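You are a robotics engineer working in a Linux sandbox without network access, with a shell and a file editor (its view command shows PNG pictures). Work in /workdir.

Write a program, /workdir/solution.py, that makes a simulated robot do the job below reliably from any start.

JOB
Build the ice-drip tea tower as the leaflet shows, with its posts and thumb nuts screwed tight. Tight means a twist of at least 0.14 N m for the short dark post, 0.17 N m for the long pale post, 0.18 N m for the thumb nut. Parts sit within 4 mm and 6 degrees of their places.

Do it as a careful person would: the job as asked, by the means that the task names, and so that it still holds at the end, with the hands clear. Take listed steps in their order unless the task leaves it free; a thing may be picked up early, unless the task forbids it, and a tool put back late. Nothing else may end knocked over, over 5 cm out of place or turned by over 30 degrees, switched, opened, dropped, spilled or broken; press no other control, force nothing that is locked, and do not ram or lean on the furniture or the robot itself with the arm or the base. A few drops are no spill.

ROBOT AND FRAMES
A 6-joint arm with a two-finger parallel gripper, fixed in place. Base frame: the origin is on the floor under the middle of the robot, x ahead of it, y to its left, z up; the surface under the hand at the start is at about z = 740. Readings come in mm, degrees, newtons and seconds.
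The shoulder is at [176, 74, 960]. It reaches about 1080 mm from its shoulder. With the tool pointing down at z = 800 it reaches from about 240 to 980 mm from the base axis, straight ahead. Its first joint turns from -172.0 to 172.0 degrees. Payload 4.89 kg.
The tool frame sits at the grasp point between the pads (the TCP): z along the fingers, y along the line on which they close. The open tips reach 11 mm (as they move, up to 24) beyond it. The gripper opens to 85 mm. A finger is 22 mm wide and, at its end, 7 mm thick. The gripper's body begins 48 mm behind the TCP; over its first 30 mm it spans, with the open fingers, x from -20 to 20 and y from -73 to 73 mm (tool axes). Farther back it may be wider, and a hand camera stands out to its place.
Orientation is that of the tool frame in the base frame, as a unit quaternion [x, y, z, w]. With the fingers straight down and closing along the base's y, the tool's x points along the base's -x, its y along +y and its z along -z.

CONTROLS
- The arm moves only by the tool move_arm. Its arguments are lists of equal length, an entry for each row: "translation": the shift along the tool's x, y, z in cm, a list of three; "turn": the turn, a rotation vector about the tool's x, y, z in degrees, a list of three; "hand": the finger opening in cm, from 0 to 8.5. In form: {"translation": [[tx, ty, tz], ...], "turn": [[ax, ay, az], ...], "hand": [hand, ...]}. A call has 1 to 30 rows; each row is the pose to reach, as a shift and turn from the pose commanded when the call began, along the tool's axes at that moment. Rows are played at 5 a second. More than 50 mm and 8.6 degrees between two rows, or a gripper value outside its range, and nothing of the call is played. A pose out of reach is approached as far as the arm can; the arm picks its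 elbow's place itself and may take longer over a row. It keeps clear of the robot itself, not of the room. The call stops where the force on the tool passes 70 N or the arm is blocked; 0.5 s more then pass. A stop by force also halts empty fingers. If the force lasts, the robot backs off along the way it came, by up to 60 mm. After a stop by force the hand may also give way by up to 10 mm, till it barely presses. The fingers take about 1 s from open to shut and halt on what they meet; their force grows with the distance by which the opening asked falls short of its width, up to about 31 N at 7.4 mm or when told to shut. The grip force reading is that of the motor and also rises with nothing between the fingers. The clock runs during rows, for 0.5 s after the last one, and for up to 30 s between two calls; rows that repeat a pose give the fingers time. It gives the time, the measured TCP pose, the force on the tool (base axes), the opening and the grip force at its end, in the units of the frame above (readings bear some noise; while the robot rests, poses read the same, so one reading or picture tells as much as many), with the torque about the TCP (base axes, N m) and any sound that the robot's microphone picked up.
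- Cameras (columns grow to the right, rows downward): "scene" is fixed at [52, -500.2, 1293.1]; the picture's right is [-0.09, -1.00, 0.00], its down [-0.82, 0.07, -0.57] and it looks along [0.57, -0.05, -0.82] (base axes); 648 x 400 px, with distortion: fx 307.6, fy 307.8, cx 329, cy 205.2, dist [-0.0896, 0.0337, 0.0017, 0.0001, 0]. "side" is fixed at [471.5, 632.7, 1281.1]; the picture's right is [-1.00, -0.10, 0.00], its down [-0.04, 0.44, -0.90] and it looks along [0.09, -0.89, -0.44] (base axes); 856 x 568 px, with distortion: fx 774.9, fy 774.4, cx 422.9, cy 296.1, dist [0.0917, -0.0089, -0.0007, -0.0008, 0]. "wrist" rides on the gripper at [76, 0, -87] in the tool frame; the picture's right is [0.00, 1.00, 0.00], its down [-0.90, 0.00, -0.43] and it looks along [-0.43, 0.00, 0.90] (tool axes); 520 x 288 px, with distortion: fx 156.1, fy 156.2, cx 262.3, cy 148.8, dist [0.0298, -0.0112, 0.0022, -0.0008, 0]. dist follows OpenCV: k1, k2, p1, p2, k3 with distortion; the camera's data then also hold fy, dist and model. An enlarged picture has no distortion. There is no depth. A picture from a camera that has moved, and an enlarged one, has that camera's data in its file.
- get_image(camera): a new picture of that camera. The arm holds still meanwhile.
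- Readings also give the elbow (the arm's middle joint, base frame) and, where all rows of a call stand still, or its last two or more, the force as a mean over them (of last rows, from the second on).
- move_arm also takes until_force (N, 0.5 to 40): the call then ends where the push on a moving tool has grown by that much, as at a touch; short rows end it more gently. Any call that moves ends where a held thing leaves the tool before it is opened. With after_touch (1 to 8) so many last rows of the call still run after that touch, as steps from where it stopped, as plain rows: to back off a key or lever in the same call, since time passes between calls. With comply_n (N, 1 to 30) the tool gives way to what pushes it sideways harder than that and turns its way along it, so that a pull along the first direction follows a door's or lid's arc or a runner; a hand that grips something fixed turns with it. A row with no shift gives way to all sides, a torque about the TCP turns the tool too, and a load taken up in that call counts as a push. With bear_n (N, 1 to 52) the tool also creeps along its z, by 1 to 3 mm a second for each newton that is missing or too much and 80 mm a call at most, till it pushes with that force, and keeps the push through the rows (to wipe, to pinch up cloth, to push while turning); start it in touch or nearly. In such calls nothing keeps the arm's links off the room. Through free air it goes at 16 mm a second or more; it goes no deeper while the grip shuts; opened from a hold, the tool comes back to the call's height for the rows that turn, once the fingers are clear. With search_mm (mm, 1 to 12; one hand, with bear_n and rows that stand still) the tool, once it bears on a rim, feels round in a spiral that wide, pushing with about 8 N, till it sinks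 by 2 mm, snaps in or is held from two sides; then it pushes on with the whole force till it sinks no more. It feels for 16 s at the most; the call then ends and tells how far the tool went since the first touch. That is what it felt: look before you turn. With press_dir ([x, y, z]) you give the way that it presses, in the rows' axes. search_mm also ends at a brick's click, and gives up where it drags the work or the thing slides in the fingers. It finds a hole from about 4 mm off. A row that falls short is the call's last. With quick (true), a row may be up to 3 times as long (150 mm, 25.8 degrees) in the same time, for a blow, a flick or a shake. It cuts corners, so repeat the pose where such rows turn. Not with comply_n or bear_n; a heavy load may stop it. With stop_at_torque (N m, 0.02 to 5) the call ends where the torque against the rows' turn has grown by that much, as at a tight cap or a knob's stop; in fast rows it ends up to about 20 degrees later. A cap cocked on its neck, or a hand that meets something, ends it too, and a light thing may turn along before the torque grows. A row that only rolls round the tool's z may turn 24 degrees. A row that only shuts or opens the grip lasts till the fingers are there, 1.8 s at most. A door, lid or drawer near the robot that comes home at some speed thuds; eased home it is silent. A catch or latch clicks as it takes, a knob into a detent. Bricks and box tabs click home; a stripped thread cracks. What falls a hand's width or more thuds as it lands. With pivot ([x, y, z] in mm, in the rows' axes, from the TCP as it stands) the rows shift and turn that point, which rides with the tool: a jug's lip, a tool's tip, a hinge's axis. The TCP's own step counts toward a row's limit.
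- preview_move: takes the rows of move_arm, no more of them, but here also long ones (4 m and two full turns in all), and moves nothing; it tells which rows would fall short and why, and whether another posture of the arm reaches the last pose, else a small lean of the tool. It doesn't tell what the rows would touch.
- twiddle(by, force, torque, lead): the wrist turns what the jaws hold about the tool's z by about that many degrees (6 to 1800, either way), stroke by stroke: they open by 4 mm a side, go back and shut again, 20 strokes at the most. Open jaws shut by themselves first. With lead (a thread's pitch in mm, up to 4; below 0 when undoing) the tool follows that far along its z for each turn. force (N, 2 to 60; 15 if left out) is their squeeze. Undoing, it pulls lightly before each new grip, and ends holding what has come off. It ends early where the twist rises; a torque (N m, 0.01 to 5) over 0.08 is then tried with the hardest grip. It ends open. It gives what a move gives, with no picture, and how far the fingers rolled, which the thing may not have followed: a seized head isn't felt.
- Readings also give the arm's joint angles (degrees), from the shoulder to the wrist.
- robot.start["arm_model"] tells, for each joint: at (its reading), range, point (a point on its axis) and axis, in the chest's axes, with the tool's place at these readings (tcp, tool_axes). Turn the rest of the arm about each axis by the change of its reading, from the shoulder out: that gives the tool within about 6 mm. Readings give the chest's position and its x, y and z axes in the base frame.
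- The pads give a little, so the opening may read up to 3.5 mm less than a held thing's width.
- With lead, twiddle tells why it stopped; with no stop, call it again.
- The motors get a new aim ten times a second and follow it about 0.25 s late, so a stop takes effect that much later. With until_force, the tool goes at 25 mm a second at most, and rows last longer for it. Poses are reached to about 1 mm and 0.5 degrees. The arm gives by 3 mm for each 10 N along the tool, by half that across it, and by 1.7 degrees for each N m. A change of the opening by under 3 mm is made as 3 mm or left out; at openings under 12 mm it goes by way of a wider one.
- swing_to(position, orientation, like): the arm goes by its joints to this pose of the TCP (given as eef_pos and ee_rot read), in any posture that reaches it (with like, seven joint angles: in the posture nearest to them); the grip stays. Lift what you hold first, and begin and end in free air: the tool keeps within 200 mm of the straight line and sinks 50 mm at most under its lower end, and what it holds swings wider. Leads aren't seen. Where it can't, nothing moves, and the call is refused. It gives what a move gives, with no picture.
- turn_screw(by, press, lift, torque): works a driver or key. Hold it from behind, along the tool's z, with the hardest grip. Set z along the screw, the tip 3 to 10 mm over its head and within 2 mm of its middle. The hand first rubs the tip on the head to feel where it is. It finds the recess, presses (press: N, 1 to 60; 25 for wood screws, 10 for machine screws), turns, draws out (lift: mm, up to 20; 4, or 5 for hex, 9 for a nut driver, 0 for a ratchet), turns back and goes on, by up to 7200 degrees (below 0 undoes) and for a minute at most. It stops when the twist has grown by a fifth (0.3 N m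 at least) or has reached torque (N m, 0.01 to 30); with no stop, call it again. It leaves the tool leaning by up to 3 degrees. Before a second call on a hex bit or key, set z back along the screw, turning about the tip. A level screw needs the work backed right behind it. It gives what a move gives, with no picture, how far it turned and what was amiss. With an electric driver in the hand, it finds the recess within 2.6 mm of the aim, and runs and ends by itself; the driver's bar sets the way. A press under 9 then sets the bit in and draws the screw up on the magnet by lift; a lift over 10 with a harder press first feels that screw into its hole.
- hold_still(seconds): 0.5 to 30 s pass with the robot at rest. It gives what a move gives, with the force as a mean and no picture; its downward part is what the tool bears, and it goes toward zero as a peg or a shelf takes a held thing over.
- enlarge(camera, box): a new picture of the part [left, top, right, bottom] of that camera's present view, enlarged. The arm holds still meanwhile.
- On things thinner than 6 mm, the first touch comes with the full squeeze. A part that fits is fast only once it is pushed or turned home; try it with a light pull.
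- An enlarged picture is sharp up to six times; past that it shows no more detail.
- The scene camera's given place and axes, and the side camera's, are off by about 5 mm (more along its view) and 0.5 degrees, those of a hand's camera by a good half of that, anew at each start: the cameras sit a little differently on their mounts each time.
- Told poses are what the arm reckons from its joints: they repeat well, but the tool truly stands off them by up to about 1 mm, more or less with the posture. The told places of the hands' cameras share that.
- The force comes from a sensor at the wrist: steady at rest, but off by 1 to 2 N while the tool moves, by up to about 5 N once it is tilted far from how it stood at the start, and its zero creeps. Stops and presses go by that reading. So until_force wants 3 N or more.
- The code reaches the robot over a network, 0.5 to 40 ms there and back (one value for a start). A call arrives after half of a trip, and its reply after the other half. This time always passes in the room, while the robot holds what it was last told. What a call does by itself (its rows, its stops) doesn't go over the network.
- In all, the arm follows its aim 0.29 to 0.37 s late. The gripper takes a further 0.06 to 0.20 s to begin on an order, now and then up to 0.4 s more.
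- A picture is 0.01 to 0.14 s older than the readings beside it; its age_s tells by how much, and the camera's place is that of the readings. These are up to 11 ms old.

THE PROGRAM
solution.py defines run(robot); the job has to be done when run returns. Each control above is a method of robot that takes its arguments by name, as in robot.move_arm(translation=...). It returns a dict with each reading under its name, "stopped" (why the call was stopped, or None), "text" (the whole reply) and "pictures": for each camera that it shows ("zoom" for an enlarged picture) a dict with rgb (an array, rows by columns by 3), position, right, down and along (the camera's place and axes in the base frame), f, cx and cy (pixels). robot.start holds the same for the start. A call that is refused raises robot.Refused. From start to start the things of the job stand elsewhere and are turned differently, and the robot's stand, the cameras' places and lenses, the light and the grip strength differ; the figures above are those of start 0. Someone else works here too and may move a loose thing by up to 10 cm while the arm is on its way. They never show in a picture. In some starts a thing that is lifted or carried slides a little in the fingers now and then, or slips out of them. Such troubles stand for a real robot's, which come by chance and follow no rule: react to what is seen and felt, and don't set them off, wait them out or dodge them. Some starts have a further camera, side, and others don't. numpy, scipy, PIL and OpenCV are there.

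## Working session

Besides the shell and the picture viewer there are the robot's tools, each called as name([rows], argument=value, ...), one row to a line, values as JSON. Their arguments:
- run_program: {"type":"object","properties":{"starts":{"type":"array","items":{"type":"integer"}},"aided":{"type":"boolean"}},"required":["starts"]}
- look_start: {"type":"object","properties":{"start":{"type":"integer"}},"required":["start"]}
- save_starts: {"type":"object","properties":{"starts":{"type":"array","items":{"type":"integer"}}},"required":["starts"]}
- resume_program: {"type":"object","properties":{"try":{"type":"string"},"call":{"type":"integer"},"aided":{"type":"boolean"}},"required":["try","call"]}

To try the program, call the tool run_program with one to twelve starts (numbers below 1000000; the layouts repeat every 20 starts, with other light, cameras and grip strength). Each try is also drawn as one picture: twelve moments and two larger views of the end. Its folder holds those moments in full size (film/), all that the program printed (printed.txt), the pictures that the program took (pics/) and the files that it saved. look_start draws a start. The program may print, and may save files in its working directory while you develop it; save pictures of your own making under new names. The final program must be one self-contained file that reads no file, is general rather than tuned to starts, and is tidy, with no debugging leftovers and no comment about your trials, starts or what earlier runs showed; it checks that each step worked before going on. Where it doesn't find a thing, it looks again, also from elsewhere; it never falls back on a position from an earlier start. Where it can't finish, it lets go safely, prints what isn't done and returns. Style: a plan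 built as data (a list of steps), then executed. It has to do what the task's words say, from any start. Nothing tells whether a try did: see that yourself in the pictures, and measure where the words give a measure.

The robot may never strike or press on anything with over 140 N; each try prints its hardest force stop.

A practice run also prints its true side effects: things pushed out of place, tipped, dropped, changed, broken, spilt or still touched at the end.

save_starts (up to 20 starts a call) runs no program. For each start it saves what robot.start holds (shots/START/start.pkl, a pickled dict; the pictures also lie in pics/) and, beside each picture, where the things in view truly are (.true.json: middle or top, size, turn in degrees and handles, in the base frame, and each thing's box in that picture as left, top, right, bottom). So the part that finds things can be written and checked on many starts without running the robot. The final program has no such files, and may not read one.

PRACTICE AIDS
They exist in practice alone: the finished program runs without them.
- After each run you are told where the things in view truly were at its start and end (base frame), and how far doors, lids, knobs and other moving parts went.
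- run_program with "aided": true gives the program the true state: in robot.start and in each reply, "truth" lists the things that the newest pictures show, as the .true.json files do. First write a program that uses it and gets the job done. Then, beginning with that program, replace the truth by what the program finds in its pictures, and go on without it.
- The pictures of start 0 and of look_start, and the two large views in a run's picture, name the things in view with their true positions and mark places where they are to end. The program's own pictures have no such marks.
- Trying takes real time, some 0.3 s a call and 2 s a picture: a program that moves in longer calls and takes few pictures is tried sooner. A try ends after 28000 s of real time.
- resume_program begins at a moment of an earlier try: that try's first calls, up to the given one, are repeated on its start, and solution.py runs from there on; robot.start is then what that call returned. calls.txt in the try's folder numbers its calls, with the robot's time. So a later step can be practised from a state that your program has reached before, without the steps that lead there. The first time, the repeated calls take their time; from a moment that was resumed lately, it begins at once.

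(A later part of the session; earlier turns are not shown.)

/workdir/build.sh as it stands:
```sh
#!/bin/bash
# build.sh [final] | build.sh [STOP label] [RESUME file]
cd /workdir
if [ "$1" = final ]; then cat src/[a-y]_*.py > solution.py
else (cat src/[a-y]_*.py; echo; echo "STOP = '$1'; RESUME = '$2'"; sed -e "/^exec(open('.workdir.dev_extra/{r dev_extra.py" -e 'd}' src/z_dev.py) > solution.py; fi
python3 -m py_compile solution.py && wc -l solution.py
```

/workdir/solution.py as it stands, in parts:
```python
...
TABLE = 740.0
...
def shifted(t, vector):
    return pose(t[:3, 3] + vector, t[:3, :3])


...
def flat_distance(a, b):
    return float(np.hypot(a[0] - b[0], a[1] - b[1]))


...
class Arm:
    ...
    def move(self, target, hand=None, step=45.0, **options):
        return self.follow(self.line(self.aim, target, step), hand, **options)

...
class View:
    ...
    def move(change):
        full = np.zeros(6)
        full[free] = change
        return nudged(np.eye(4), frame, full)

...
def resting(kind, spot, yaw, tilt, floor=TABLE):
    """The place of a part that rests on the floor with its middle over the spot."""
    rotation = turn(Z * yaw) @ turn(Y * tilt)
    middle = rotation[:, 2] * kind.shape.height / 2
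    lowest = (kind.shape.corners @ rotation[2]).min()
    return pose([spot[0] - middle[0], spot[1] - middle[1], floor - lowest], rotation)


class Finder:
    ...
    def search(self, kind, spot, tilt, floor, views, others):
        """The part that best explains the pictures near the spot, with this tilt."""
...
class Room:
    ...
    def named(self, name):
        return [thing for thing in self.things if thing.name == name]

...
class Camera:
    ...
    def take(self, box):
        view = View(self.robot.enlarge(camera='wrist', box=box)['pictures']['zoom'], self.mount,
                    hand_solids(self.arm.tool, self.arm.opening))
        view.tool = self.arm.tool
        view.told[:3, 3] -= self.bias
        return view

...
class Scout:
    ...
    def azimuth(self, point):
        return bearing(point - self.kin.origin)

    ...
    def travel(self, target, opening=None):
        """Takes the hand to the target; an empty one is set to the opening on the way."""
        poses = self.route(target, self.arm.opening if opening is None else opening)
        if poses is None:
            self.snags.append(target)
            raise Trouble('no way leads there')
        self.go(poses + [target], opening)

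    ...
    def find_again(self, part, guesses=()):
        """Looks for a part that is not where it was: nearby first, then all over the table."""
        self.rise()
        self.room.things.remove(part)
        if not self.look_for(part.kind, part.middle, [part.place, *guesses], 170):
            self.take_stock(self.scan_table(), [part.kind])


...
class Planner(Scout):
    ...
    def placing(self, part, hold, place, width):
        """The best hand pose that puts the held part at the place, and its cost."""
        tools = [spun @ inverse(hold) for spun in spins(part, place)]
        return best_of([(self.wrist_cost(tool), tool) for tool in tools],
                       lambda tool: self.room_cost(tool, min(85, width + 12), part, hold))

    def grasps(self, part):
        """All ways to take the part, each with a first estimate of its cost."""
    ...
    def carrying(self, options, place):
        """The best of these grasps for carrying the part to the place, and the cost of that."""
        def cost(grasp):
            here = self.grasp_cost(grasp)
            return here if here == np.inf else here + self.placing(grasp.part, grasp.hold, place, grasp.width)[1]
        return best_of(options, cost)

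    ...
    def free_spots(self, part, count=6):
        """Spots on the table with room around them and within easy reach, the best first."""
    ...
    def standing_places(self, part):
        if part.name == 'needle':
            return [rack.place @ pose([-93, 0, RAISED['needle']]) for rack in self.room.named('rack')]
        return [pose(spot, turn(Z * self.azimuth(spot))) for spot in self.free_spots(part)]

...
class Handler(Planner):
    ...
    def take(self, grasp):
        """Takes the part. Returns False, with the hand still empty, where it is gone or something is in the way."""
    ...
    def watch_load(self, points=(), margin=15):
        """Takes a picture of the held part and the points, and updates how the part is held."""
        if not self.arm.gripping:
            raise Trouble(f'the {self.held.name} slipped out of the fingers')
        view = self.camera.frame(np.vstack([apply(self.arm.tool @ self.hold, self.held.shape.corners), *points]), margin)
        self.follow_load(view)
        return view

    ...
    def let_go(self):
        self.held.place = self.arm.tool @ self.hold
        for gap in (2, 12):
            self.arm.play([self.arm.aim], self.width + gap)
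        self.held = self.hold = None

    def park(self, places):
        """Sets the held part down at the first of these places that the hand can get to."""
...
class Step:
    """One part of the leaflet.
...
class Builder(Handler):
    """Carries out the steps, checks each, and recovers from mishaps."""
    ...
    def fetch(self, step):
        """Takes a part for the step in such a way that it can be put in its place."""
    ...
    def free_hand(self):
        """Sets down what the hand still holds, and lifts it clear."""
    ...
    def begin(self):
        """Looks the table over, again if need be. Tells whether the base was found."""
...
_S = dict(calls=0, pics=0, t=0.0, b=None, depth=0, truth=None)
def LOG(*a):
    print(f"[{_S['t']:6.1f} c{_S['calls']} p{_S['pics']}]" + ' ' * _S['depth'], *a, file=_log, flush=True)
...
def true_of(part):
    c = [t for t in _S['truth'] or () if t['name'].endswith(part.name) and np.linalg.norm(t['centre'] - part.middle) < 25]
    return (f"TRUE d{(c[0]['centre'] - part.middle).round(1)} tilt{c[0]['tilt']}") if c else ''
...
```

run_program(starts=[60,45,62,43], aided=true)

```text
start 60: the program ran to its end; ended at 156 s after 90 calls; force stops 0; side effects: none; picture: runs/018_start60/film.png
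truly, at the start (base frame, mm): tower base middle [480.0, -374.0, 757.0], turned 63.0 degrees; glass beaker middle [231.0, -487.0, 773.0], turned -45.0 degrees; tower shelf middle [694.0, -218.0, 757.0], turned -148.0 degrees; seat ring middle [484.0, -181.0, 749.0], turned -31.0 degrees; tower shelf middle [742.0, -295.0, 757.0], turned -148.0 degrees; seat ring middle [166.0, -682.0, 749.0], turned -154.0 degrees; leaf funnel middle [259.0, -655.0, 776.0], turned -16.0 degrees; leaf basket middle [647.0, -560.0, 758.0], turned -21.0 degrees; drip plate middle [124.0, -512.0, 748.0], turned 129.0 degrees; ice funnel middle [593.0, -725.0, 786.0], turned -69.0 degrees; funnel lid middle [317.0, -547.0, 748.0], turned -14.0 degrees; valve needle middle [323.0, -710.0, 796.0], turned -135.0 degrees; short dark post middle [852.0, -34.0, 752.0], turned -13.0 degrees; long pale post middle [564.0, -100.0, 797.0], turned -108.0 degrees; thumb nut middle [605.0, -177.0, 748.0], turned 138.0 degrees; short dark post middle [701.0, 18.0, 752.0], turned -177.0 degrees
truly, at the end (base frame, mm): tower base middle [480.0, -374.0, 757.0], turned 63.0 degrees; glass beaker middle [231.0, -487.0, 773.0], turned -45.0 degrees; tower shelf middle [694.0, -218.0, 757.0], turned -148.0 degrees; seat ring middle [484.0, -181.0, 749.0], turned -31.0 degrees; tower shelf middle [742.0, -295.0, 757.0], turned -148.0 degrees; seat ring middle [166.0, -682.0, 749.0], turned -154.0 degrees; leaf funnel middle [259.0, -655.0, 776.0], turned -16.0 degrees; leaf basket middle [647.0, -560.0, 758.0], turned -21.0 degrees; drip plate middle [124.0, -512.0, 748.0], turned 129.0 degrees; ice funnel middle [593.0, -725.0, 786.0], turned -69.0 degrees; funnel lid middle [317.0, -547.0, 748.0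], turned -14.0 degrees; valve needle middle [62.0, -634.0, 747.0], turned 12.0 degrees; short dark post middle [852.0, -34.0, 752.0], turned -13.0 degrees; long pale post middle [564.0, -100.0, 797.0], turned -108.0 degrees; thumb nut middle [605.0, -177.0, 748.0], turned 138.0 degrees; short dark post middle [701.0, 18.0, 752.0], turned -177.0 degrees
ring cannot be upset
nut cannot be upset
p, place = self.next_move(self.part, self.seat_of(step))
                                                ~~~~~~~~~~~~^^^^^^
  File "solution.py", line 1672, in seat_of
    base, under = self.built['base'], self.built[step.on]
                                      ~~~~~~~~~~^^^^^^^^^
KeyError: 'lid'

built 0 t 156.0

start 45: the program ran to its end; ended at 48 s after 37 calls; force stops 0; side effects: none; picture: runs/018_start45/film.png
truly, at the start (base frame, mm): tower base middle [537.0, -362.0, 757.0], turned -134.0 degrees; glass beaker middle [598.0, -161.0, 773.0], turned 162.0 degrees; tower shelf middle [812.0, -146.0, 757.0], turned -162.0 degrees; seat ring middle [687.0, -399.0, 749.0], turned 88.0 degrees; tower shelf middle [840.0, -232.0, 757.0], turned -162.0 degrees; seat ring middle [228.0, -416.0, 749.0], turned 56.0 degrees; leaf funnel middle [664.0, -551.0, 776.0], turned -5.0 degrees; leaf basket middle [374.0, -430.0, 758.0], turned -113.0 degrees; drip plate middle [186.0, -484.0, 748.0], turned -146.0 degrees; ice funnel middle [284.0, -532.0, 786.0], turned 77.0 degrees; funnel lid middle [321.0, -352.0, 748.0], turned -175.0 degrees; valve needle middle [364.0, -718.0, 796.0], turned -126.0 degrees; short dark post middle [554.0, -91.0, 752.0], turned 15.0 degrees; long pale post middle [697.0, -100.0, 797.0], turned -103.0 degrees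; thumb nut middle [745.0, -65.0, 748.0], turned 102.0 degrees; short dark post middle [683.0, -23.0, 752.0], turned -139.0 degrees
truly, at the end (base frame, mm): tower base middle [537.0, -362.0, 757.0], turned -134.0 degrees; glass beaker middle [598.0, -161.0, 773.0], turned 162.0 degrees; tower shelf middle [812.0, -146.0, 757.0], turned -162.0 degrees; seat ring middle [687.0, -399.0, 749.0], turned 88.0 degrees; tower shelf middle [840.0, -232.0, 757.0], turned -162.0 degrees; seat ring middle [228.0, -416.0, 749.0], turned 56.0 degrees; leaf funnel middle [664.0, -551.0, 776.0], turned -5.0 degrees; leaf basket middle [374.0, -430.0, 758.0], turned -113.0 degrees; drip plate middle [186.0, -484.0, 748.0], turned -146.0 degrees; ice funnel middle [284.0, -532.0, 786.0], turned 77.0 degrees; funnel lid middle [321.0, -352.0, 748.0], turned -175.0 degrees; valve needle middle [364.0, -718.0, 796.0], turned -126.0 degrees; short dark post middle [554.0, -91.0, 752.0], turned 15.0 degrees; long pale post middle [697.0, -100.0, 797.0], turned -103.0 degrees; thumb nut middle [745.0, -65.0, 748.0], turned 102.0 degrees; short dark post middle [683.0, -23.0, 752.0], turned -139.0 degrees
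plate cannot be upset
basket cannot be upset
ice funnel cannot be upset
lid cannot be upset
built 0 t 47.9

start 62: the program ran to its end; ended at 66 s after 44 calls; force stops 0; side effects: none; picture: runs/018_start62/film.png
truly, at the start (base frame, mm): tower base middle [425.0, -420.0, 757.0], turned 142.0 degrees; glass beaker middle [512.0, -686.0, 773.0], turned -17.0 degrees; tower shelf middle [667.0, -230.0, 757.0], turned -128.0 degrees; seat ring middle [529.0, -307.0, 749.0], turned 15.0 degrees; tower shelf middle [738.0, -285.0, 757.0], turned -128.0 degrees; seat ring middle [326.0, -564.0, 749.0], turned -77.0 degrees; leaf funnel middle [261.0, -462.0, 776.0], turned -161.0 degrees; leaf basket middle [243.0, -813.0, 758.0], turned 39.0 degrees; drip plate middle [204.0, -550.0, 748.0], turned 40.0 degrees; ice funnel middle [354.0, -825.0, 786.0], turned 106.0 degrees; funnel lid middle [131.0, -737.0, 748.0], turned 105.0 degrees; valve needle middle [298.0, -723.0, 796.0], turned -135.0 degrees; short dark post middle [598.0, -542.0, 752.0], turned 147.0 degrees; long pale post middle [449.0, -168.0, 797.0], turned -130.0 degrees; thumb nut middle [127.0, -516.0, 748.0], turned -1.0 degrees; short dark post middle [728.0, -460.0, 752.0], turned -160.0 degrees
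truly, at the end (base frame, mm): tower base middle [425.0, -420.0, 757.0], turned 142.0 degrees; glass beaker middle [512.0, -686.0, 773.0], turned -17.0 degrees; tower shelf middle [667.0, -230.0, 757.0], turned -128.0 degrees; seat ring middle [529.0, -307.0, 749.0], turned 15.0 degrees; tower shelf middle [738.0, -285.0, 757.0], turned -128.0 degrees; seat ring middle [326.0, -564.0, 749.0], turned -77.0 degrees; leaf funnel middle [261.0, -462.0, 776.0], turned -161.0 degrees; leaf basket middle [243.0, -813.0, 758.0], turned 39.0 degrees; drip plate middle [204.0, -550.0, 748.0], turned 40.0 degrees; ice funnel middle [354.0, -825.0, 786.0], turned 106.0 degrees; funnel lid middle [131.0, -737.0, 748.0], turned 105.0 degrees; valve needle middle [298.0, -723.0, 796.0], turned -135.0 degrees; short dark post middle [598.0, -542.0, 752.0], turned 147.0 degrees; long pale post middle [449.0, -168.0, 797.0], turned -130.0 degrees; thumb nut middle [127.0, -516.0, 748.0], turned -1.0 degrees; short dark post middle [728.0, -460.0, 752.0], turned -160.0 degrees
lid cannot be upset
leaf funnel cannot be upset
nut cannot be upset
ring cannot be upset
built 0 t 66.0

start 43: the program ran to its end; ended at 117 s after 61 calls; force stops 0; side effects: none; picture: runs/018_start43/film.png
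truly, at the start (base frame, mm): tower base middle [560.0, -373.0, 757.0], turned -48.0 degrees; glass beaker middle [230.0, -256.0, 773.0], turned -12.0 degrees; tower shelf middle [708.0, -52.0, 757.0], turned -152.0 degrees; seat ring middle [139.0, -540.0, 749.0], turned -96.0 degrees; tower shelf middle [751.0, -131.0, 757.0], turned -152.0 degrees; seat ring middle [173.0, -345.0, 749.0], turned -67.0 degrees; leaf funnel middle [450.0, -562.0, 776.0], turned 80.0 degrees; leaf basket middle [397.0, -106.0, 758.0], turned -84.0 degrees; drip plate middle [297.0, -454.0, 748.0], turned -84.0 degrees; ice funnel middle [409.0, -389.0, 786.0], turned -42.0 degrees; funnel lid middle [193.0, -620.0, 748.0], turned 150.0 degrees; valve needle middle [287.0, -604.0, 796.0], turned -135.0 degrees; short dark post middle [644.0, -277.0, 752.0], turned -37.0 degrees; long pale post middle [559.0, -10.0, 797.0], turned -145.0 degrees; thumb nut middle [350.0, -280.0, 748.0], turned 30.0 degrees; short dark post middle [417.0, -220.0, 752.0], turned 12.0 degrees
truly, at the end (base frame, mm): tower base middle [560.0, -373.0, 757.0], turned -48.0 degrees; glass beaker middle [230.0, -256.0, 773.0], turned -12.0 degrees; tower shelf middle [708.0, -52.0, 757.0], turned -152.0 degrees; seat ring middle [139.0, -540.0, 749.0], turned -96.0 degrees; tower shelf middle [751.0, -131.0, 757.0], turned -152.0 degrees; seat ring middle [173.0, -345.0, 749.0], turned -67.0 degrees; leaf funnel middle [450.0, -562.0, 776.0], turned 80.0 degrees; leaf basket middle [397.0, -106.0, 758.0], turned -84.0 degrees; drip plate middle [297.0, -454.0, 748.0], turned -84.0 degrees; ice funnel middle [409.0, -389.0, 786.0], turned -42.0 degrees; funnel lid middle [193.0, -620.0, 748.0],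 turned 150.0 degrees; valve needle middle [71.0, -720.0, 747.0], turned -90.0 degrees; short dark post middle [644.0, -277.0, 752.0], turned -37.0 degrees; long pale post middle [559.0, -10.0, 797.0], turned -145.0 degrees; thumb nut middle [350.0, -280.0, 748.0], turned 30.0 degrees; short dark post middle [417.0, -220.0, 752.0], turned 12.0 degrees
basket cannot be upset
p, place = self.next_move(self.part, self.seat_of(step))
                                                ~~~~~~~~~~~~^^^^^^
  File "solution.py", line 1672, in seat_of
    base, under = self.built['base'], self.built[step.on]
                                      ~~~~~~~~~~^^^^^^^^^
KeyError: 'lid'

built 0 t 116.8
```

```bash
cd /workdir && cat > x4.py <<'P'

def _run(robot):
    import re
    seed = int(re.search(r'start(\d+)', os.getcwd())[1])
    b = Builder(robot); b.begin()
    names = [['ring', 'nut', 'needle', 'beaker'], ['plate', 'basket', 'ice funnel', 'lid'], ['lid', 'leaf funnel', 'nut', 'ring'], ['basket', 'needle', 'plate', 'ice funnel']][seed % 4]
    for name in names:
        try:
            part = min(b.room.named(name), key=lambda p: abs(flat_distance(p.middle, b.kin.origin) - 600))
            step = Step(name, name, 'base', 130, 10); b.snags = []
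            for _ in range(2):
                tilts = (100,) if name == 'needle' else (180,) if part.fallen else (112,) if name in ('ring', 'plate', 'lid') else (90,)
                for tilt, spot, turned in itertools.product(tilts, b.free_spots(part), (180, 0, 90, 270)):
                    place = resting(part.kind, spot, b.azimuth(spot) + turned, tilt, TABLE + (20 if 99 < tilt < 170 else 2))
                    g, c = b.carrying(b.grasps(part), place)
                    if g is not None: break
                if g is None or not b.take(g): print(name, 'cannot be upset'); break
                b.move(shifted(b.arm.aim, Z * 34), 12)
                b.travel(b.placing(part, b.hold, place, b.width)[0]); b.let_go(); LOG('!! INJECT upset', name)
                b.part = part; b.find_again(part); part = b.room.things[-1]
                if part.tilt > 160 or name == 'needle': break
            b.part = part; t0 = b.part.tilt; t = _S['t']
            rest = [p for p in b.room.named(name) if p is not b.part]
            for i, p in enumerate(rest): b.built[f'x{i}'] = p
            b.fetch(step); b.watch_load()
            print(name, f'fell to tilt {t0:.0f}; righted in {_S["t"]-t:.0f} s', true_of(b.held))
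            b.park(b.standing_places(b.held))
            for i, p in enumerate(rest): del b.built[f'x{i}']
        except Trouble as e:
            print(name, 'TROUBLE', e); b.built = {'base': b.built['base']}
            try: b.free_hand()
            except Trouble: pass
P
./build.sh && cat x4.py >> solution.py
```

```text
2045 solution.py
```

run_program(starts=[60,45,62,43], aided=true)

```text
start 60: the program ran to its end; ended at 352 s after 226 calls; force stops 0; side effects: none; picture: runs/019_start60/film.png
truly, at the start (base frame, mm): tower base middle [480.0, -374.0, 757.0], turned 63.0 degrees; glass beaker middle [231.0, -487.0, 773.0], turned -45.0 degrees; tower shelf middle [694.0, -218.0, 757.0], turned -148.0 degrees; seat ring middle [484.0, -181.0, 749.0], turned -31.0 degrees; tower shelf middle [742.0, -295.0, 757.0], turned -148.0 degrees; seat ring middle [166.0, -682.0, 749.0], turned -154.0 degrees; leaf funnel middle [259.0, -655.0, 776.0], turned -16.0 degrees; leaf basket middle [647.0, -560.0, 758.0], turned -21.0 degrees; drip plate middle [124.0, -512.0, 748.0], turned 129.0 degrees; ice funnel middle [593.0, -725.0, 786.0], turned -69.0 degrees; funnel lid middle [317.0, -547.0, 748.0], turned -14.0 degrees; valve needle middle [323.0, -710.0, 796.0], turned -135.0 degrees; short dark post middle [852.0, -34.0, 752.0], turned -13.0 degrees; long pale post middle [564.0, -100.0, 797.0], turned -108.0 degrees; thumb nut middle [605.0, -177.0, 748.0], turned 138.0 degrees; short dark post middle [701.0, 18.0, 752.0], turned -177.0 degrees
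truly, at the end (base frame, mm): 
ring fell to tilt 0; righted in 32 s TRUE d[-0.5  0.1  0.6] tilt0
nut cannot be upset
nut fell to tilt 0; righted in 22 s TRUE d[-0.1  0.  -0.1] tilt0
needle TROUBLE the arm was stopped (stopped in row 20: the held thing left the tool; the commanded pose is now the measured one)
beaker fell to tilt 0; righted in 11 s TRUE d[-0.1 -1.4  2. ] tilt180
built 0 t 351.9

start 45: the program ran to its end; ended at 626 s after 409 calls; force stops 0; side effects: it basket on the floor; it spreader broken; picture: runs/019_start45/film.png
truly, at the start (base frame, mm): tower base middle [537.0, -362.0, 757.0], turned -134.0 degrees; glass beaker middle [598.0, -161.0, 773.0], turned 162.0 degrees; tower shelf middle [812.0, -146.0, 757.0], turned -162.0 degrees; seat ring middle [687.0, -399.0, 749.0], turned 88.0 degrees; tower shelf middle [840.0, -232.0, 757.0], turned -162.0 degrees; seat ring middle [228.0, -416.0, 749.0], turned 56.0 degrees; leaf funnel middle [664.0, -551.0, 776.0], turned -5.0 degrees; leaf basket middle [374.0, -430.0, 758.0], turned -113.0 degrees; drip plate middle [186.0, -484.0, 748.0], turned -146.0 degrees; ice funnel middle [284.0, -532.0, 786.0], turned 77.0 degrees; funnel lid middle [321.0, -352.0, 748.0], turned -175.0 degrees; valve needle middle [364.0, -718.0, 796.0], turned -126.0 degrees; short dark post middle [554.0, -91.0, 752.0], turned 15.0 degrees; long pale post middle [697.0, -100.0, 797.0], turned -103.0 degrees; thumb nut middle [745.0, -65.0, 748.0], turned 102.0 degrees; short dark post middle [683.0, -23.0, 752.0], turned -139.0 degrees
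truly, at the end (base frame, mm): tower base middle [537.0, -362.0, 757.0], turned -134.0 degrees; glass beaker middle [598.0, -161.0, 773.0], turned 162.0 degrees; tower shelf middle [812.0, -146.0, 757.0], turned -162.0 degrees; seat ring middle [687.0, -399.0, 749.0], turned 88.0 degrees; tower shelf middle [840.0, -232.0, 757.0], turned -162.0 degrees; seat ring middle [228.0, -416.0, 749.0], turned 56.0 degrees; leaf funnel middle [664.0, -551.0, 776.0], turned -5.0 degrees; leaf basket middle [33.0, -270.0, 22.0], turned 33.0 degrees; drip plate middle [242.0, 11708.0, -59998.0], turned 113.0 degrees; ice funnel middle [299.0, -540.0, 786.0], turned -138.0 degrees; funnel lid middle [124.0, -542.0, 748.0], turned -54.0 degrees; valve needle middle [203.0, -696.0, 747.0], turned 18.0 degrees; short dark post middle [554.0, -91.0, 752.0], turned 15.0 degrees; long pale post middle [697.0, -100.0, 797.0], turned -103.0 degrees; thumb nut middle [745.0, -65.0, 748.0], turned 102.0 degrees; short dark post middle [683.0, -23.0, 752.0], turned -139.0 degrees
plate TROUBLE no plate is to be seen
basket cannot be upset
basket TROUBLE no basket is to be seen
ice funnel fell to tilt 180; righted in 51 s TRUE d[ 0.6 -1.5  0.7] tilt90
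lid TROUBLE the arm was stopped (stopped in row 3: the held thing left the tool; the commanded pose is now the measured one)
built 0 t 626.5

start 62: the program ran to its end; ended at 84 s after 52 calls; force stops 0; side effects: it lid is still touched; picture: runs/019_start62/film.png
truly, at the start (base frame, mm): tower base middle [425.0, -420.0, 757.0], turned 142.0 degrees; glass beaker middle [512.0, -686.0, 773.0], turned -17.0 degrees; tower shelf middle [667.0, -230.0, 757.0], turned -128.0 degrees; seat ring middle [529.0, -307.0, 749.0], turned 15.0 degrees; tower shelf middle [738.0, -285.0, 757.0], turned -128.0 degrees; seat ring middle [326.0, -564.0, 749.0], turned -77.0 degrees; leaf funnel middle [261.0, -462.0, 776.0], turned -161.0 degrees; leaf basket middle [243.0, -813.0, 758.0], turned 39.0 degrees; drip plate middle [204.0, -550.0, 748.0], turned 40.0 degrees; ice funnel middle [354.0, -825.0, 786.0], turned 106.0 degrees; funnel lid middle [131.0, -737.0, 748.0], turned 105.0 degrees; valve needle middle [298.0, -723.0, 796.0], turned -135.0 degrees; short dark post middle [598.0, -542.0, 752.0], turned 147.0 degrees; long pale post middle [449.0, -168.0, 797.0], turned -130.0 degrees; thumb nut middle [127.0, -516.0, 748.0], turned -1.0 degrees; short dark post middle [728.0, -460.0, 752.0], turned -160.0 degrees
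truly, at the end (base frame, mm): tower base middle [425.0, -420.0, 757.0], turned 142.0 degrees; glass beaker middle [512.0, -686.0, 773.0], turned -17.0 degrees; tower shelf middle [667.0, -230.0, 757.0], turned -128.0 degrees; seat ring middle [529.0, -307.0, 749.0], turned 15.0 degrees; tower shelf middle [738.0, -285.0, 757.0], turned -128.0 degrees; seat ring middle [326.0, -564.0, 749.0], turned -77.0 degrees; leaf funnel middle [261.0, -462.0, 776.0], turned -161.0 degrees; leaf basket middle [243.0, -813.0, 758.0], turned 39.0 degrees; drip plate middle [204.0, -550.0, 748.0], turned 40.0 degrees; ice funnel middle [354.0, -825.0, 786.0], turned 106.0 degrees; funnel lid middle [131.0, -737.0, 783.0], turned 104.0 degrees; valve needle middle [298.0, -723.0, 796.0], turned -135.0 degrees; short dark post middle [598.0, -542.0, 752.0], turned 147.0 degrees; long pale post middle [449.0, -168.0, 797.0], turned -130.0 degrees; thumb nut middle [127.0, -516.0, 748.0], turned -1.0 degrees; short dark post middle [728.0, -460.0, 752.0], turned -160.0 degrees
    points, arm = apply(tool, points), self.arm_points(tool)
                  ~~~~~^^^^^^^^^^^^^^
  File "solution.py", line 45, in apply
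    return np.asarray(points, float) @ t[:3, :3].T + t[:3, 3]
                                       ~^^^^^^^^
TypeError: 'NoneType' object is not subscriptable

built 0 t 84.2

start 43: the program ran to its end; ended at 539 s after 346 calls; force stops 0; side effects: it spreader on the floor; picture: runs/019_start43/film.png
truly, at the start (base frame, mm): tower base middle [560.0, -373.0, 757.0], turned -48.0 degrees; glass beaker middle [230.0, -256.0, 773.0], turned -12.0 degrees; tower shelf middle [708.0, -52.0, 757.0], turned -152.0 degrees; seat ring middle [139.0, -540.0, 749.0], turned -96.0 degrees; tower shelf middle [751.0, -131.0, 757.0], turned -152.0 degrees; seat ring middle [173.0, -345.0, 749.0], turned -67.0 degrees; leaf funnel middle [450.0, -562.0, 776.0], turned 80.0 degrees; leaf basket middle [397.0, -106.0, 758.0], turned -84.0 degrees; drip plate middle [297.0, -454.0, 748.0], turned -84.0 degrees; ice funnel middle [409.0, -389.0, 786.0], turned -42.0 degrees; funnel lid middle [193.0, -620.0, 748.0], turned 150.0 degrees; valve needle middle [287.0, -604.0, 796.0], turned -135.0 degrees; short dark post middle [644.0, -277.0, 752.0], turned -37.0 degrees; long pale post middle [559.0, -10.0, 797.0], turned -145.0 degrees; thumb nut middle [350.0, -280.0, 748.0], turned 30.0 degrees; short dark post middle [417.0, -220.0, 752.0], turned 12.0 degrees
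truly, at the end (base frame, mm): tower base middle [560.0, -373.0, 757.0], turned -48.0 degrees; glass beaker middle [230.0, -256.0, 773.0], turned -12.0 degrees; tower shelf middle [708.0, -52.0, 757.0], turned -152.0 degrees; seat ring middle [139.0, -540.0, 749.0], turned -96.0 degrees; tower shelf middle [751.0, -131.0, 757.0], turned -152.0 degrees; seat ring middle [173.0, -345.0, 749.0], turned -67.0 degrees; leaf funnel middle [450.0, -562.0, 776.0], turned 80.0 degrees; leaf basket middle [583.0, 136.0, 758.0], turned -94.0 degrees; drip plate middle [-642.0, -378.0, 22.0], turned -42.0 degrees; ice funnel middle [281.0, -418.0, 786.0], turned 114.0 degrees; funnel lid middle [193.0, -620.0, 748.0], turned 150.0 degrees; valve needle middle [74.0, -710.0, 747.0], turned -94.0 degrees; short dark post middle [644.0, -277.0, 752.0], turned -37.0 degrees; long pale post middle [559.0, -10.0, 797.0], turned -145.0 degrees; thumb nut middle [350.0, -280.0, 748.0], turned 30.0 degrees; short dark post middle [417.0, -220.0, 752.0], turned 12.0 degrees
basket cannot be upset
basket TROUBLE the arm was stopped (stopped in row 5: the held thing left the tool; the commanded pose is now the measured one)
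needle TROUBLE the hand finds no way to take a needle
plate TROUBLE no plate is to be seen
ice funnel fell to tilt 180; righted in 50 s TRUE d[ 0.9 -1.3 -0.5] tilt90
built 0 t 538.9
```

```bash
cd /workdir && f(){ grep -E "INJECT|TROUBLE|SHORT|locate|choose \(|> park|left the tool|track|hand [0-9.]+ +\[.*op|False" runs/$1/log.txt | sed -E 's/ +/ /g; s/\(T\[.*//' | cut -c1-170 | grep -v "op [0-9.]* 0\.[01] *$"; }; f 019_start60; echo; f 019_start45
```

```text
[ 64.8 c42 p20] locate ice funnel (view19,view20) <ice funnel [ 592.8 -724.5 786. ] tilt0 s0.61> TRUE d[ 0.2 -0.5 0. ] tilt0
[ 85.4 c49 p23] . move 1 hand 33.0 [ 155. -697.9 763.8] F [-2.6 3.9 -2.2] op 42.1 19.4 
[ 95.4 c54 p23] !! INJECT upset ring
[ 103.4 c59 p25] locate ring (view24,view25) <ring [ -0.4 -622.1 749. ] tilt0 s0.89> TRUE d[-0.6 0.1 0. ] tilt0
[ 113.3 c66 p28] . move 1 hand 33.0 [ 3. -641.2 764. ] F [-3.1 4. -3.2] op 41.6 19.2 
[ 123.3 c71 p28] !! INJECT upset ring
[ 124.9 c72 p28] < look_for False 
[ 151.7 c99 p41] < choose (<grasp ring yaw-54 lean-24 skew24 open62 along0>,T[ 100. -660. 740.]) 
[ 163.8 c107 p44] . move 1 hand 33.0 [ -25.4 -621. 769.1] F [-0.4 1.5 -0.6] op 42.1 16.3 
[ 165.0 c108 p44] > park 
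[ 168.1 c110 p45] track view45 change [-0.7 0.1 -0.2] [0. 0.] sup 0.91 z24.9 tilt0.1 TRUE d[0.1 1.2 0.1] tilt1
[ 176.0 c115 p45] < choose (<grasp ring yaw258 lean0 skew0 open62 along0>,None) 
[ 182.9 c123 p48] . move 1 hand 33.0 [ 100.7 -659.3 772.7] F [0.1 0.6 0.8] op 41.6 15.8 
[ 184.1 c125 p49] track view49 change [-0.3 0.1 -0.2] [-0.1 0. ] sup 0.82 z33.4 tilt0.1 TRUE d[-0.5 0.1 0.6] tilt0
[ 184.1 c125 p49] > park 
[ 186.4 c127 p50] track view50 change [0.2 0.1 0.3] [0.1 0. ] sup 0.80 z24.5 tilt0.1 TRUE d[-0.4 1. 0.5] tilt0
[ 210.1 c137 p52] confirm view52 False <nut [ 605. -177. 748.5] tilt0 s0.81> moved [0. 0. 0.] 0.0 
[ 210.1 c137 p52] < take False 
[ 210.1 c137 p52] < choose (<grasp nut yaw-18 lean0 skew0 open48 along0>,None) 
[ 215.8 c140 p53] confirm view53 False <nut [ 605. -177. 748.5] tilt0 s0.81> moved [0. 0. 0.] 0.0 
[ 215.8 c140 p53] < take False 
[ 222.5 c145 p55] locate nut (view54,view55) <nut [ 519.8 -131.6 748.5] tilt0 s0.81> TRUE d[ 0.2 -0.4 -0.5] tilt0
[ 222.5 c145 p55] < choose (<grasp nut yaw-1 lean0 skew0 open48 along0>,None) 
[ 230.9 c153 p58] . move 1 hand 19.0 [ 520.3 -131.2 768. ] F [0. 0.8 1.2] op 28.9 18.6 
[ 232.1 c155 p59] track view59 change [-0.1 -0. 0.3] [-0. -0.] sup 0.78 z33.6 tilt0.0 TRUE d[-0.1 0. -0.1] tilt0
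[ 232.1 c155 p59] > park 
[ 236.2 c157 p60] track view60 change [-0.3 0. -0.2] [-0.1 0.1] sup 0.84 z26.7 tilt0.2 TRUE d[-0.4 -0.2 -0.2] tilt0
[ 257.9 c170 p63] . move 1 hand 11.0 [ 320.3 -696. 856.1] F [ 1.6 -2.1 -0.1] op 20.0 15.0 
[ 263.6 c172 p63] !! TROUBLE the arm was stopped (stopped in row 20: the held thing left the tool; the commanded pose is now the measured one)
[ 277.3 c182 p66] . move 1 hand 47.0 [ 229.5 -499. 793.4] F [-2.7 3.7 -3.5] op 54.8 19.8 
[ 285.5 c186 p66] !! INJECT upset beaker
[ 293.4 c191 p68] locate beaker (view67,view68) <beaker [ 259.8 -419.6 769.3] tilt90 s0.46> TRUE d[ 0.2 -0.4 -2.3] tilt90
[ 310.6 c200 p71] . move 1 hand 47.0 [ 262. -425.4 774.6] F [-1.3 3. -1.4] op 55.1 16.1 
[ 322.5 c205 p71] !! INJECT upset beaker
[ 330.4 c210 p73] locate beaker (view72,view73) <beaker [ 261. -417.3 773. ] tilt0 s0.53> TRUE d[ 0. -0.7 0. ] tilt180
[ 330.4 c210 p73] < choose (<grasp beaker yaw281 lean0 skew0 open76 along0>,None) 
[ 339.9 c217 p76] . move 1 hand 47.0 [ 261.8 -415.7 801.9] F [-0.8 -0.4 0.8] op 55.9 17.5 
[ 341.2 c219 p77] track view77 change [-0.7 -0.1 1.7] [-1. 0.] sup 0.42 z32.0 tilt1.1 TRUE d[-0.1 -1.4 2. ] tilt180
[ 341.2 c219 p77] > park 
[ 343.7 c221 p78] track view78 change [-0.3 0.2 0.7] [0.2 0.1] sup 0.46 z23.8 tilt0.3 TRUE d[-0.4 -1.6 2.2] tilt179

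[ 63.5 c44 p20] . move 1 hand 35.0 [ 175.3 -494.9 766.9] F [ 1. -1.3 -1.8] op 43.2 20.7 
[ 73.9 c49 p20] !! INJECT upset plate
[ 82.2 c54 p22] locate plate (view21,view22) None 
[ 82.2 c54 p22] < look_for False 
[ 121.8 c93 p40] . move 1 hand 11.0 [ 361.3 -704.8 853.7] F [-1. 1. 1.6] op 20.1 16.5 
[ 132.5 c98 p40] !! INJECT upset plate
[ 142.2 c103 p42] locate needle (view41,view42) <needle [ 202.7 -694.4 747. ] tilt84 s0.66> TRUE d[ 0.3 -1.6 -0. ] tilt85
[ 178.8 c131 p55] !! TROUBLE no plate is to be seen
[ 191.7 c141 p58] . move 1 hand 40.0 [ 370.2 -419. 786.5] F [-0.5 0.6 2.5] op 48.9 17.2 
[ 199.7 c145 p58] !! INJECT upset basket
[ 207.8 c150 p60] locate basket (view59,view60) None 
[ 207.8 c150 p60] < look_for False cpu2.0
[ 247.3 c184 p76] locate basket (view75,view76) None 
[ 247.3 c184 p76] < look_for False cpu1.7
[ 256.4 c188 p78] locate basket (view77,view78) None 
[ 256.4 c188 p78] < look_for False cpu1.8
[ 265.0 c192 p80] locate basket (view79,view80) None 
[ 265.0 c192 p80] < look_for False cpu1.8
[ 319.6 c224 p95] locate basket (view94,view95) None 
[ 319.6 c224 p95] < look_for False cpu2.0
[ 328.0 c228 p97] locate basket (view96,view97) None 
[ 328.0 c228 p97] < look_for False cpu1.9
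[ 336.7 c232 p99] locate basket (view98,view99) None 
[ 336.7 c232 p99] < look_for False cpu1.7
[ 336.7 c232 p99] !! TROUBLE no basket is to be seen
[ 349.7 c241 p102] . move 1 hand 47.0 [ 285. -543.7 818.9] F [ 1.1 -0.1 -2.4] op 56.1 17.2 
[ 356.6 c244 p102] . move 1 hand 58.0 [ 286.3 -510.9 781. ] F [-0.6 1.4 2. ] op 57.9 0.3 
[ 357.8 c245 p102] !! INJECT upset ice funnel
[ 365.3 c250 p104] locate ice funnel (view103,view104) <ice funnel [ 297.3 -541.1 768. ] tilt90 s0.55> TRUE d[ 0.7 -0.9 0. ] tilt90
[ 381.9 c259 p107] . move 1 hand 47.0 [ 297.6 -543.5 774.1] F [1.5 0. 0.3] op 55.5 18.0 
[ 392.6 c264 p107] !! INJECT upset ice funnel
[ 400.7 c269 p109] locate ice funnel (view108,view109) None 
[ 400.7 c269 p109] < look_for False cpu2.7
[ 440.8 c301 p124] locate ice funnel (view123,view124) <ice funnel [ 299.5 -539.7 786. ] tilt180 s0.46> TRUE d[ 0.5 -1.3 0. ] tilt180
[ 440.8 c301 p124] < choose (<grasp ice funnel yaw279 lean24 skew156 open76 along0>,T[ 318.7 -582. 768. ]) cpu1.2
[ 454.3 c308 p127] . move 1 hand 47.0 [ 298.1 -532.2 774.7] F [-0.8 1.1 1.5] op 55.2 20.9 
[ 455.5 c309 p127] > park 
[ 459.8 c311 p128] track view128 change [-0.3 0.1 0. ] [-0.4 5.5] sup 0.78 z45.3 tilt84.5 TRUE d[-0.5 0.5 1.3] tilt86
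[ 465.8 c315 p128] . move 1 hand 68.0 [ 294.8 -528.9 778.4] F [ 1.6 0.6 -2.9] op 68.1 0.2 
[ 474.5 c321 p130] locate ice funnel (view129,view130) <ice funnel [ 298.7 -538.5 766.6] tilt89 s0.55> TRUE d[ 0.3 -1.5 0.4] tilt90
[ 474.5 c321 p130] < choose (<grasp ice funnel yaw114 lean-36 skew53 open76 along0>,None) 
[ 490.6 c329 p133] . move 1 hand 47.0 [ 288.8 -516.4 770.4] F [-0.3 0.2 1.1] op 54.9 21.1 
[ 491.8 c331 p134] track view134 change [ 0.1 0. -0.3] [-0.2 0. ] sup 0.58 z59.6 tilt89.1 TRUE d[ 0.6 -1.5 0.7] tilt90
[ 491.8 c331 p134] > park 
[ 502.9 c335 p135] track view135 change [0.7 0.1 0.4] [-0.1 -0.1] sup 0.68 z24.0 tilt0.4 TRUE d[-0. -0.8 -1. ] tilt1
[ 527.2 c348 p138] . move 1 hand 47.0 [ 328.3 -362.7 764.5] F [ 1.2 0.6 -0.7] op 56.1 20.4 
[ 537.7 c353 p138] !! INJECT upset lid
[ 546.0 c358 p140] locate lid (view139,view140) <lid [ 145.4 -470.6 748.5] tilt0 s0.83> TRUE d[-0.4 -0.4 -0.5] tilt0
[ 560.0 c366 p143] . move 1 hand 47.0 [ 153. -480.7 764.1] F [ 1.3 0.1 -0.3] op 54.3 20.2 
[ 570.2 c371 p143] !! INJECT upset lid
[ 578.5 c376 p145] locate lid (view144,view145) <lid [ 129.1 -525.1 748.5] tilt180 s0.81> TRUE d[-0.1 0.1 -0.5] tilt180
[ 578.5 c376 p145] < choose (<grasp lid yaw142 lean36 skew144 open76 along0>,T[ 120.9 -528.2 765.5]) 
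[ 592.0 c385 p148] . move 1 hand 47.0 [ 138.9 -532.1 764.9] F [ 1. 0.9 -0.3] op 54.3 20.1 
[ 593.2 c386 p148] > park 
[ 599.7 c389 p149] track view149 change [-0.9 0.7 -1. ] [ 0.1 -0.1] sup 0.90 z49.8 tilt76.3 TRUE d[-0.9 0.7 0.2] tilt76
[ 614.9 c399 p151] locate lid (view150,view151) <lid [ 125.1 -543. 748.5] tilt0 s0.84> TRUE d[-0.1 0. -0.5] tilt0
[ 614.9 c399 p151] < choose (<grasp lid yaw262 lean0 skew0 open76 along0>,None) 
[ 622.8 c406 p154] . move 1 hand 47.0 [ 125.5 -543.7 768.5] F [0.3 0.1 1.3] op 55.5 20.6 
[ 624.0 c407 p154] !! TROUBLE the arm was stopped (stopped in row 3: the held thing left the tool; the commanded pose is now the measured one)
```

```bash
cd /workdir; ls; wc -l src/*; cat build.sh
```

```text
__pycache__
all5.sh
build.sh
dev.py
dev_extra.py
ed.py
exp_collect.py
inject.py
lg.sh
meas.py
mont.py
pics
runs
sh.py
shots
solution.py
src
start0
t1.py
t10.py
t11.py
t12.py
t13.py
t14.py
t15.py
t16.py
t17.py
t18.py
t19.py
t2.py
t20.py
t21.py
t22.py
t23.py
t24.py
t25.py
t26.py
t27.py
t28.py
t3.py
t30.py
t31.py
t32.py
t33.py
t34.py
t35.py
t36.py
t37.py
t4.py
t5.py
t6.py
t7.py
t8.py
t9.py
tt.py
v
x1.py
x2.py
x3.py
x4.py
xb.sh
    74 src/a_geom.py
   140 src/b_arm.py
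   211 src/c_shapes.py
   197 src/d_view.py
   349 src/e_find.py
   110 src/f_room.py
    48 src/g_eyes.py
   163 src/h_work.py
   326 src/i_hand.py
   290 src/j_build.py
    97 src/z_dev.py
  2005 total
#!/bin/bash
# build.sh [final] | build.sh [STOP label] [RESUME file]
cd /workdir
if [ "$1" = final ]; then cat src/[a-y]_*.py > solution.py
else (cat src/[a-y]_*.py; echo; echo "STOP = '$1'; RESUME = '$2'"; sed -e "/^exec(open('.workdir.dev_extra/{r dev_extra.py" -e 'd}' src/z_dev.py) > solution.py; fi
python3 -m py_compile solution.py && wc -l solution.py
```

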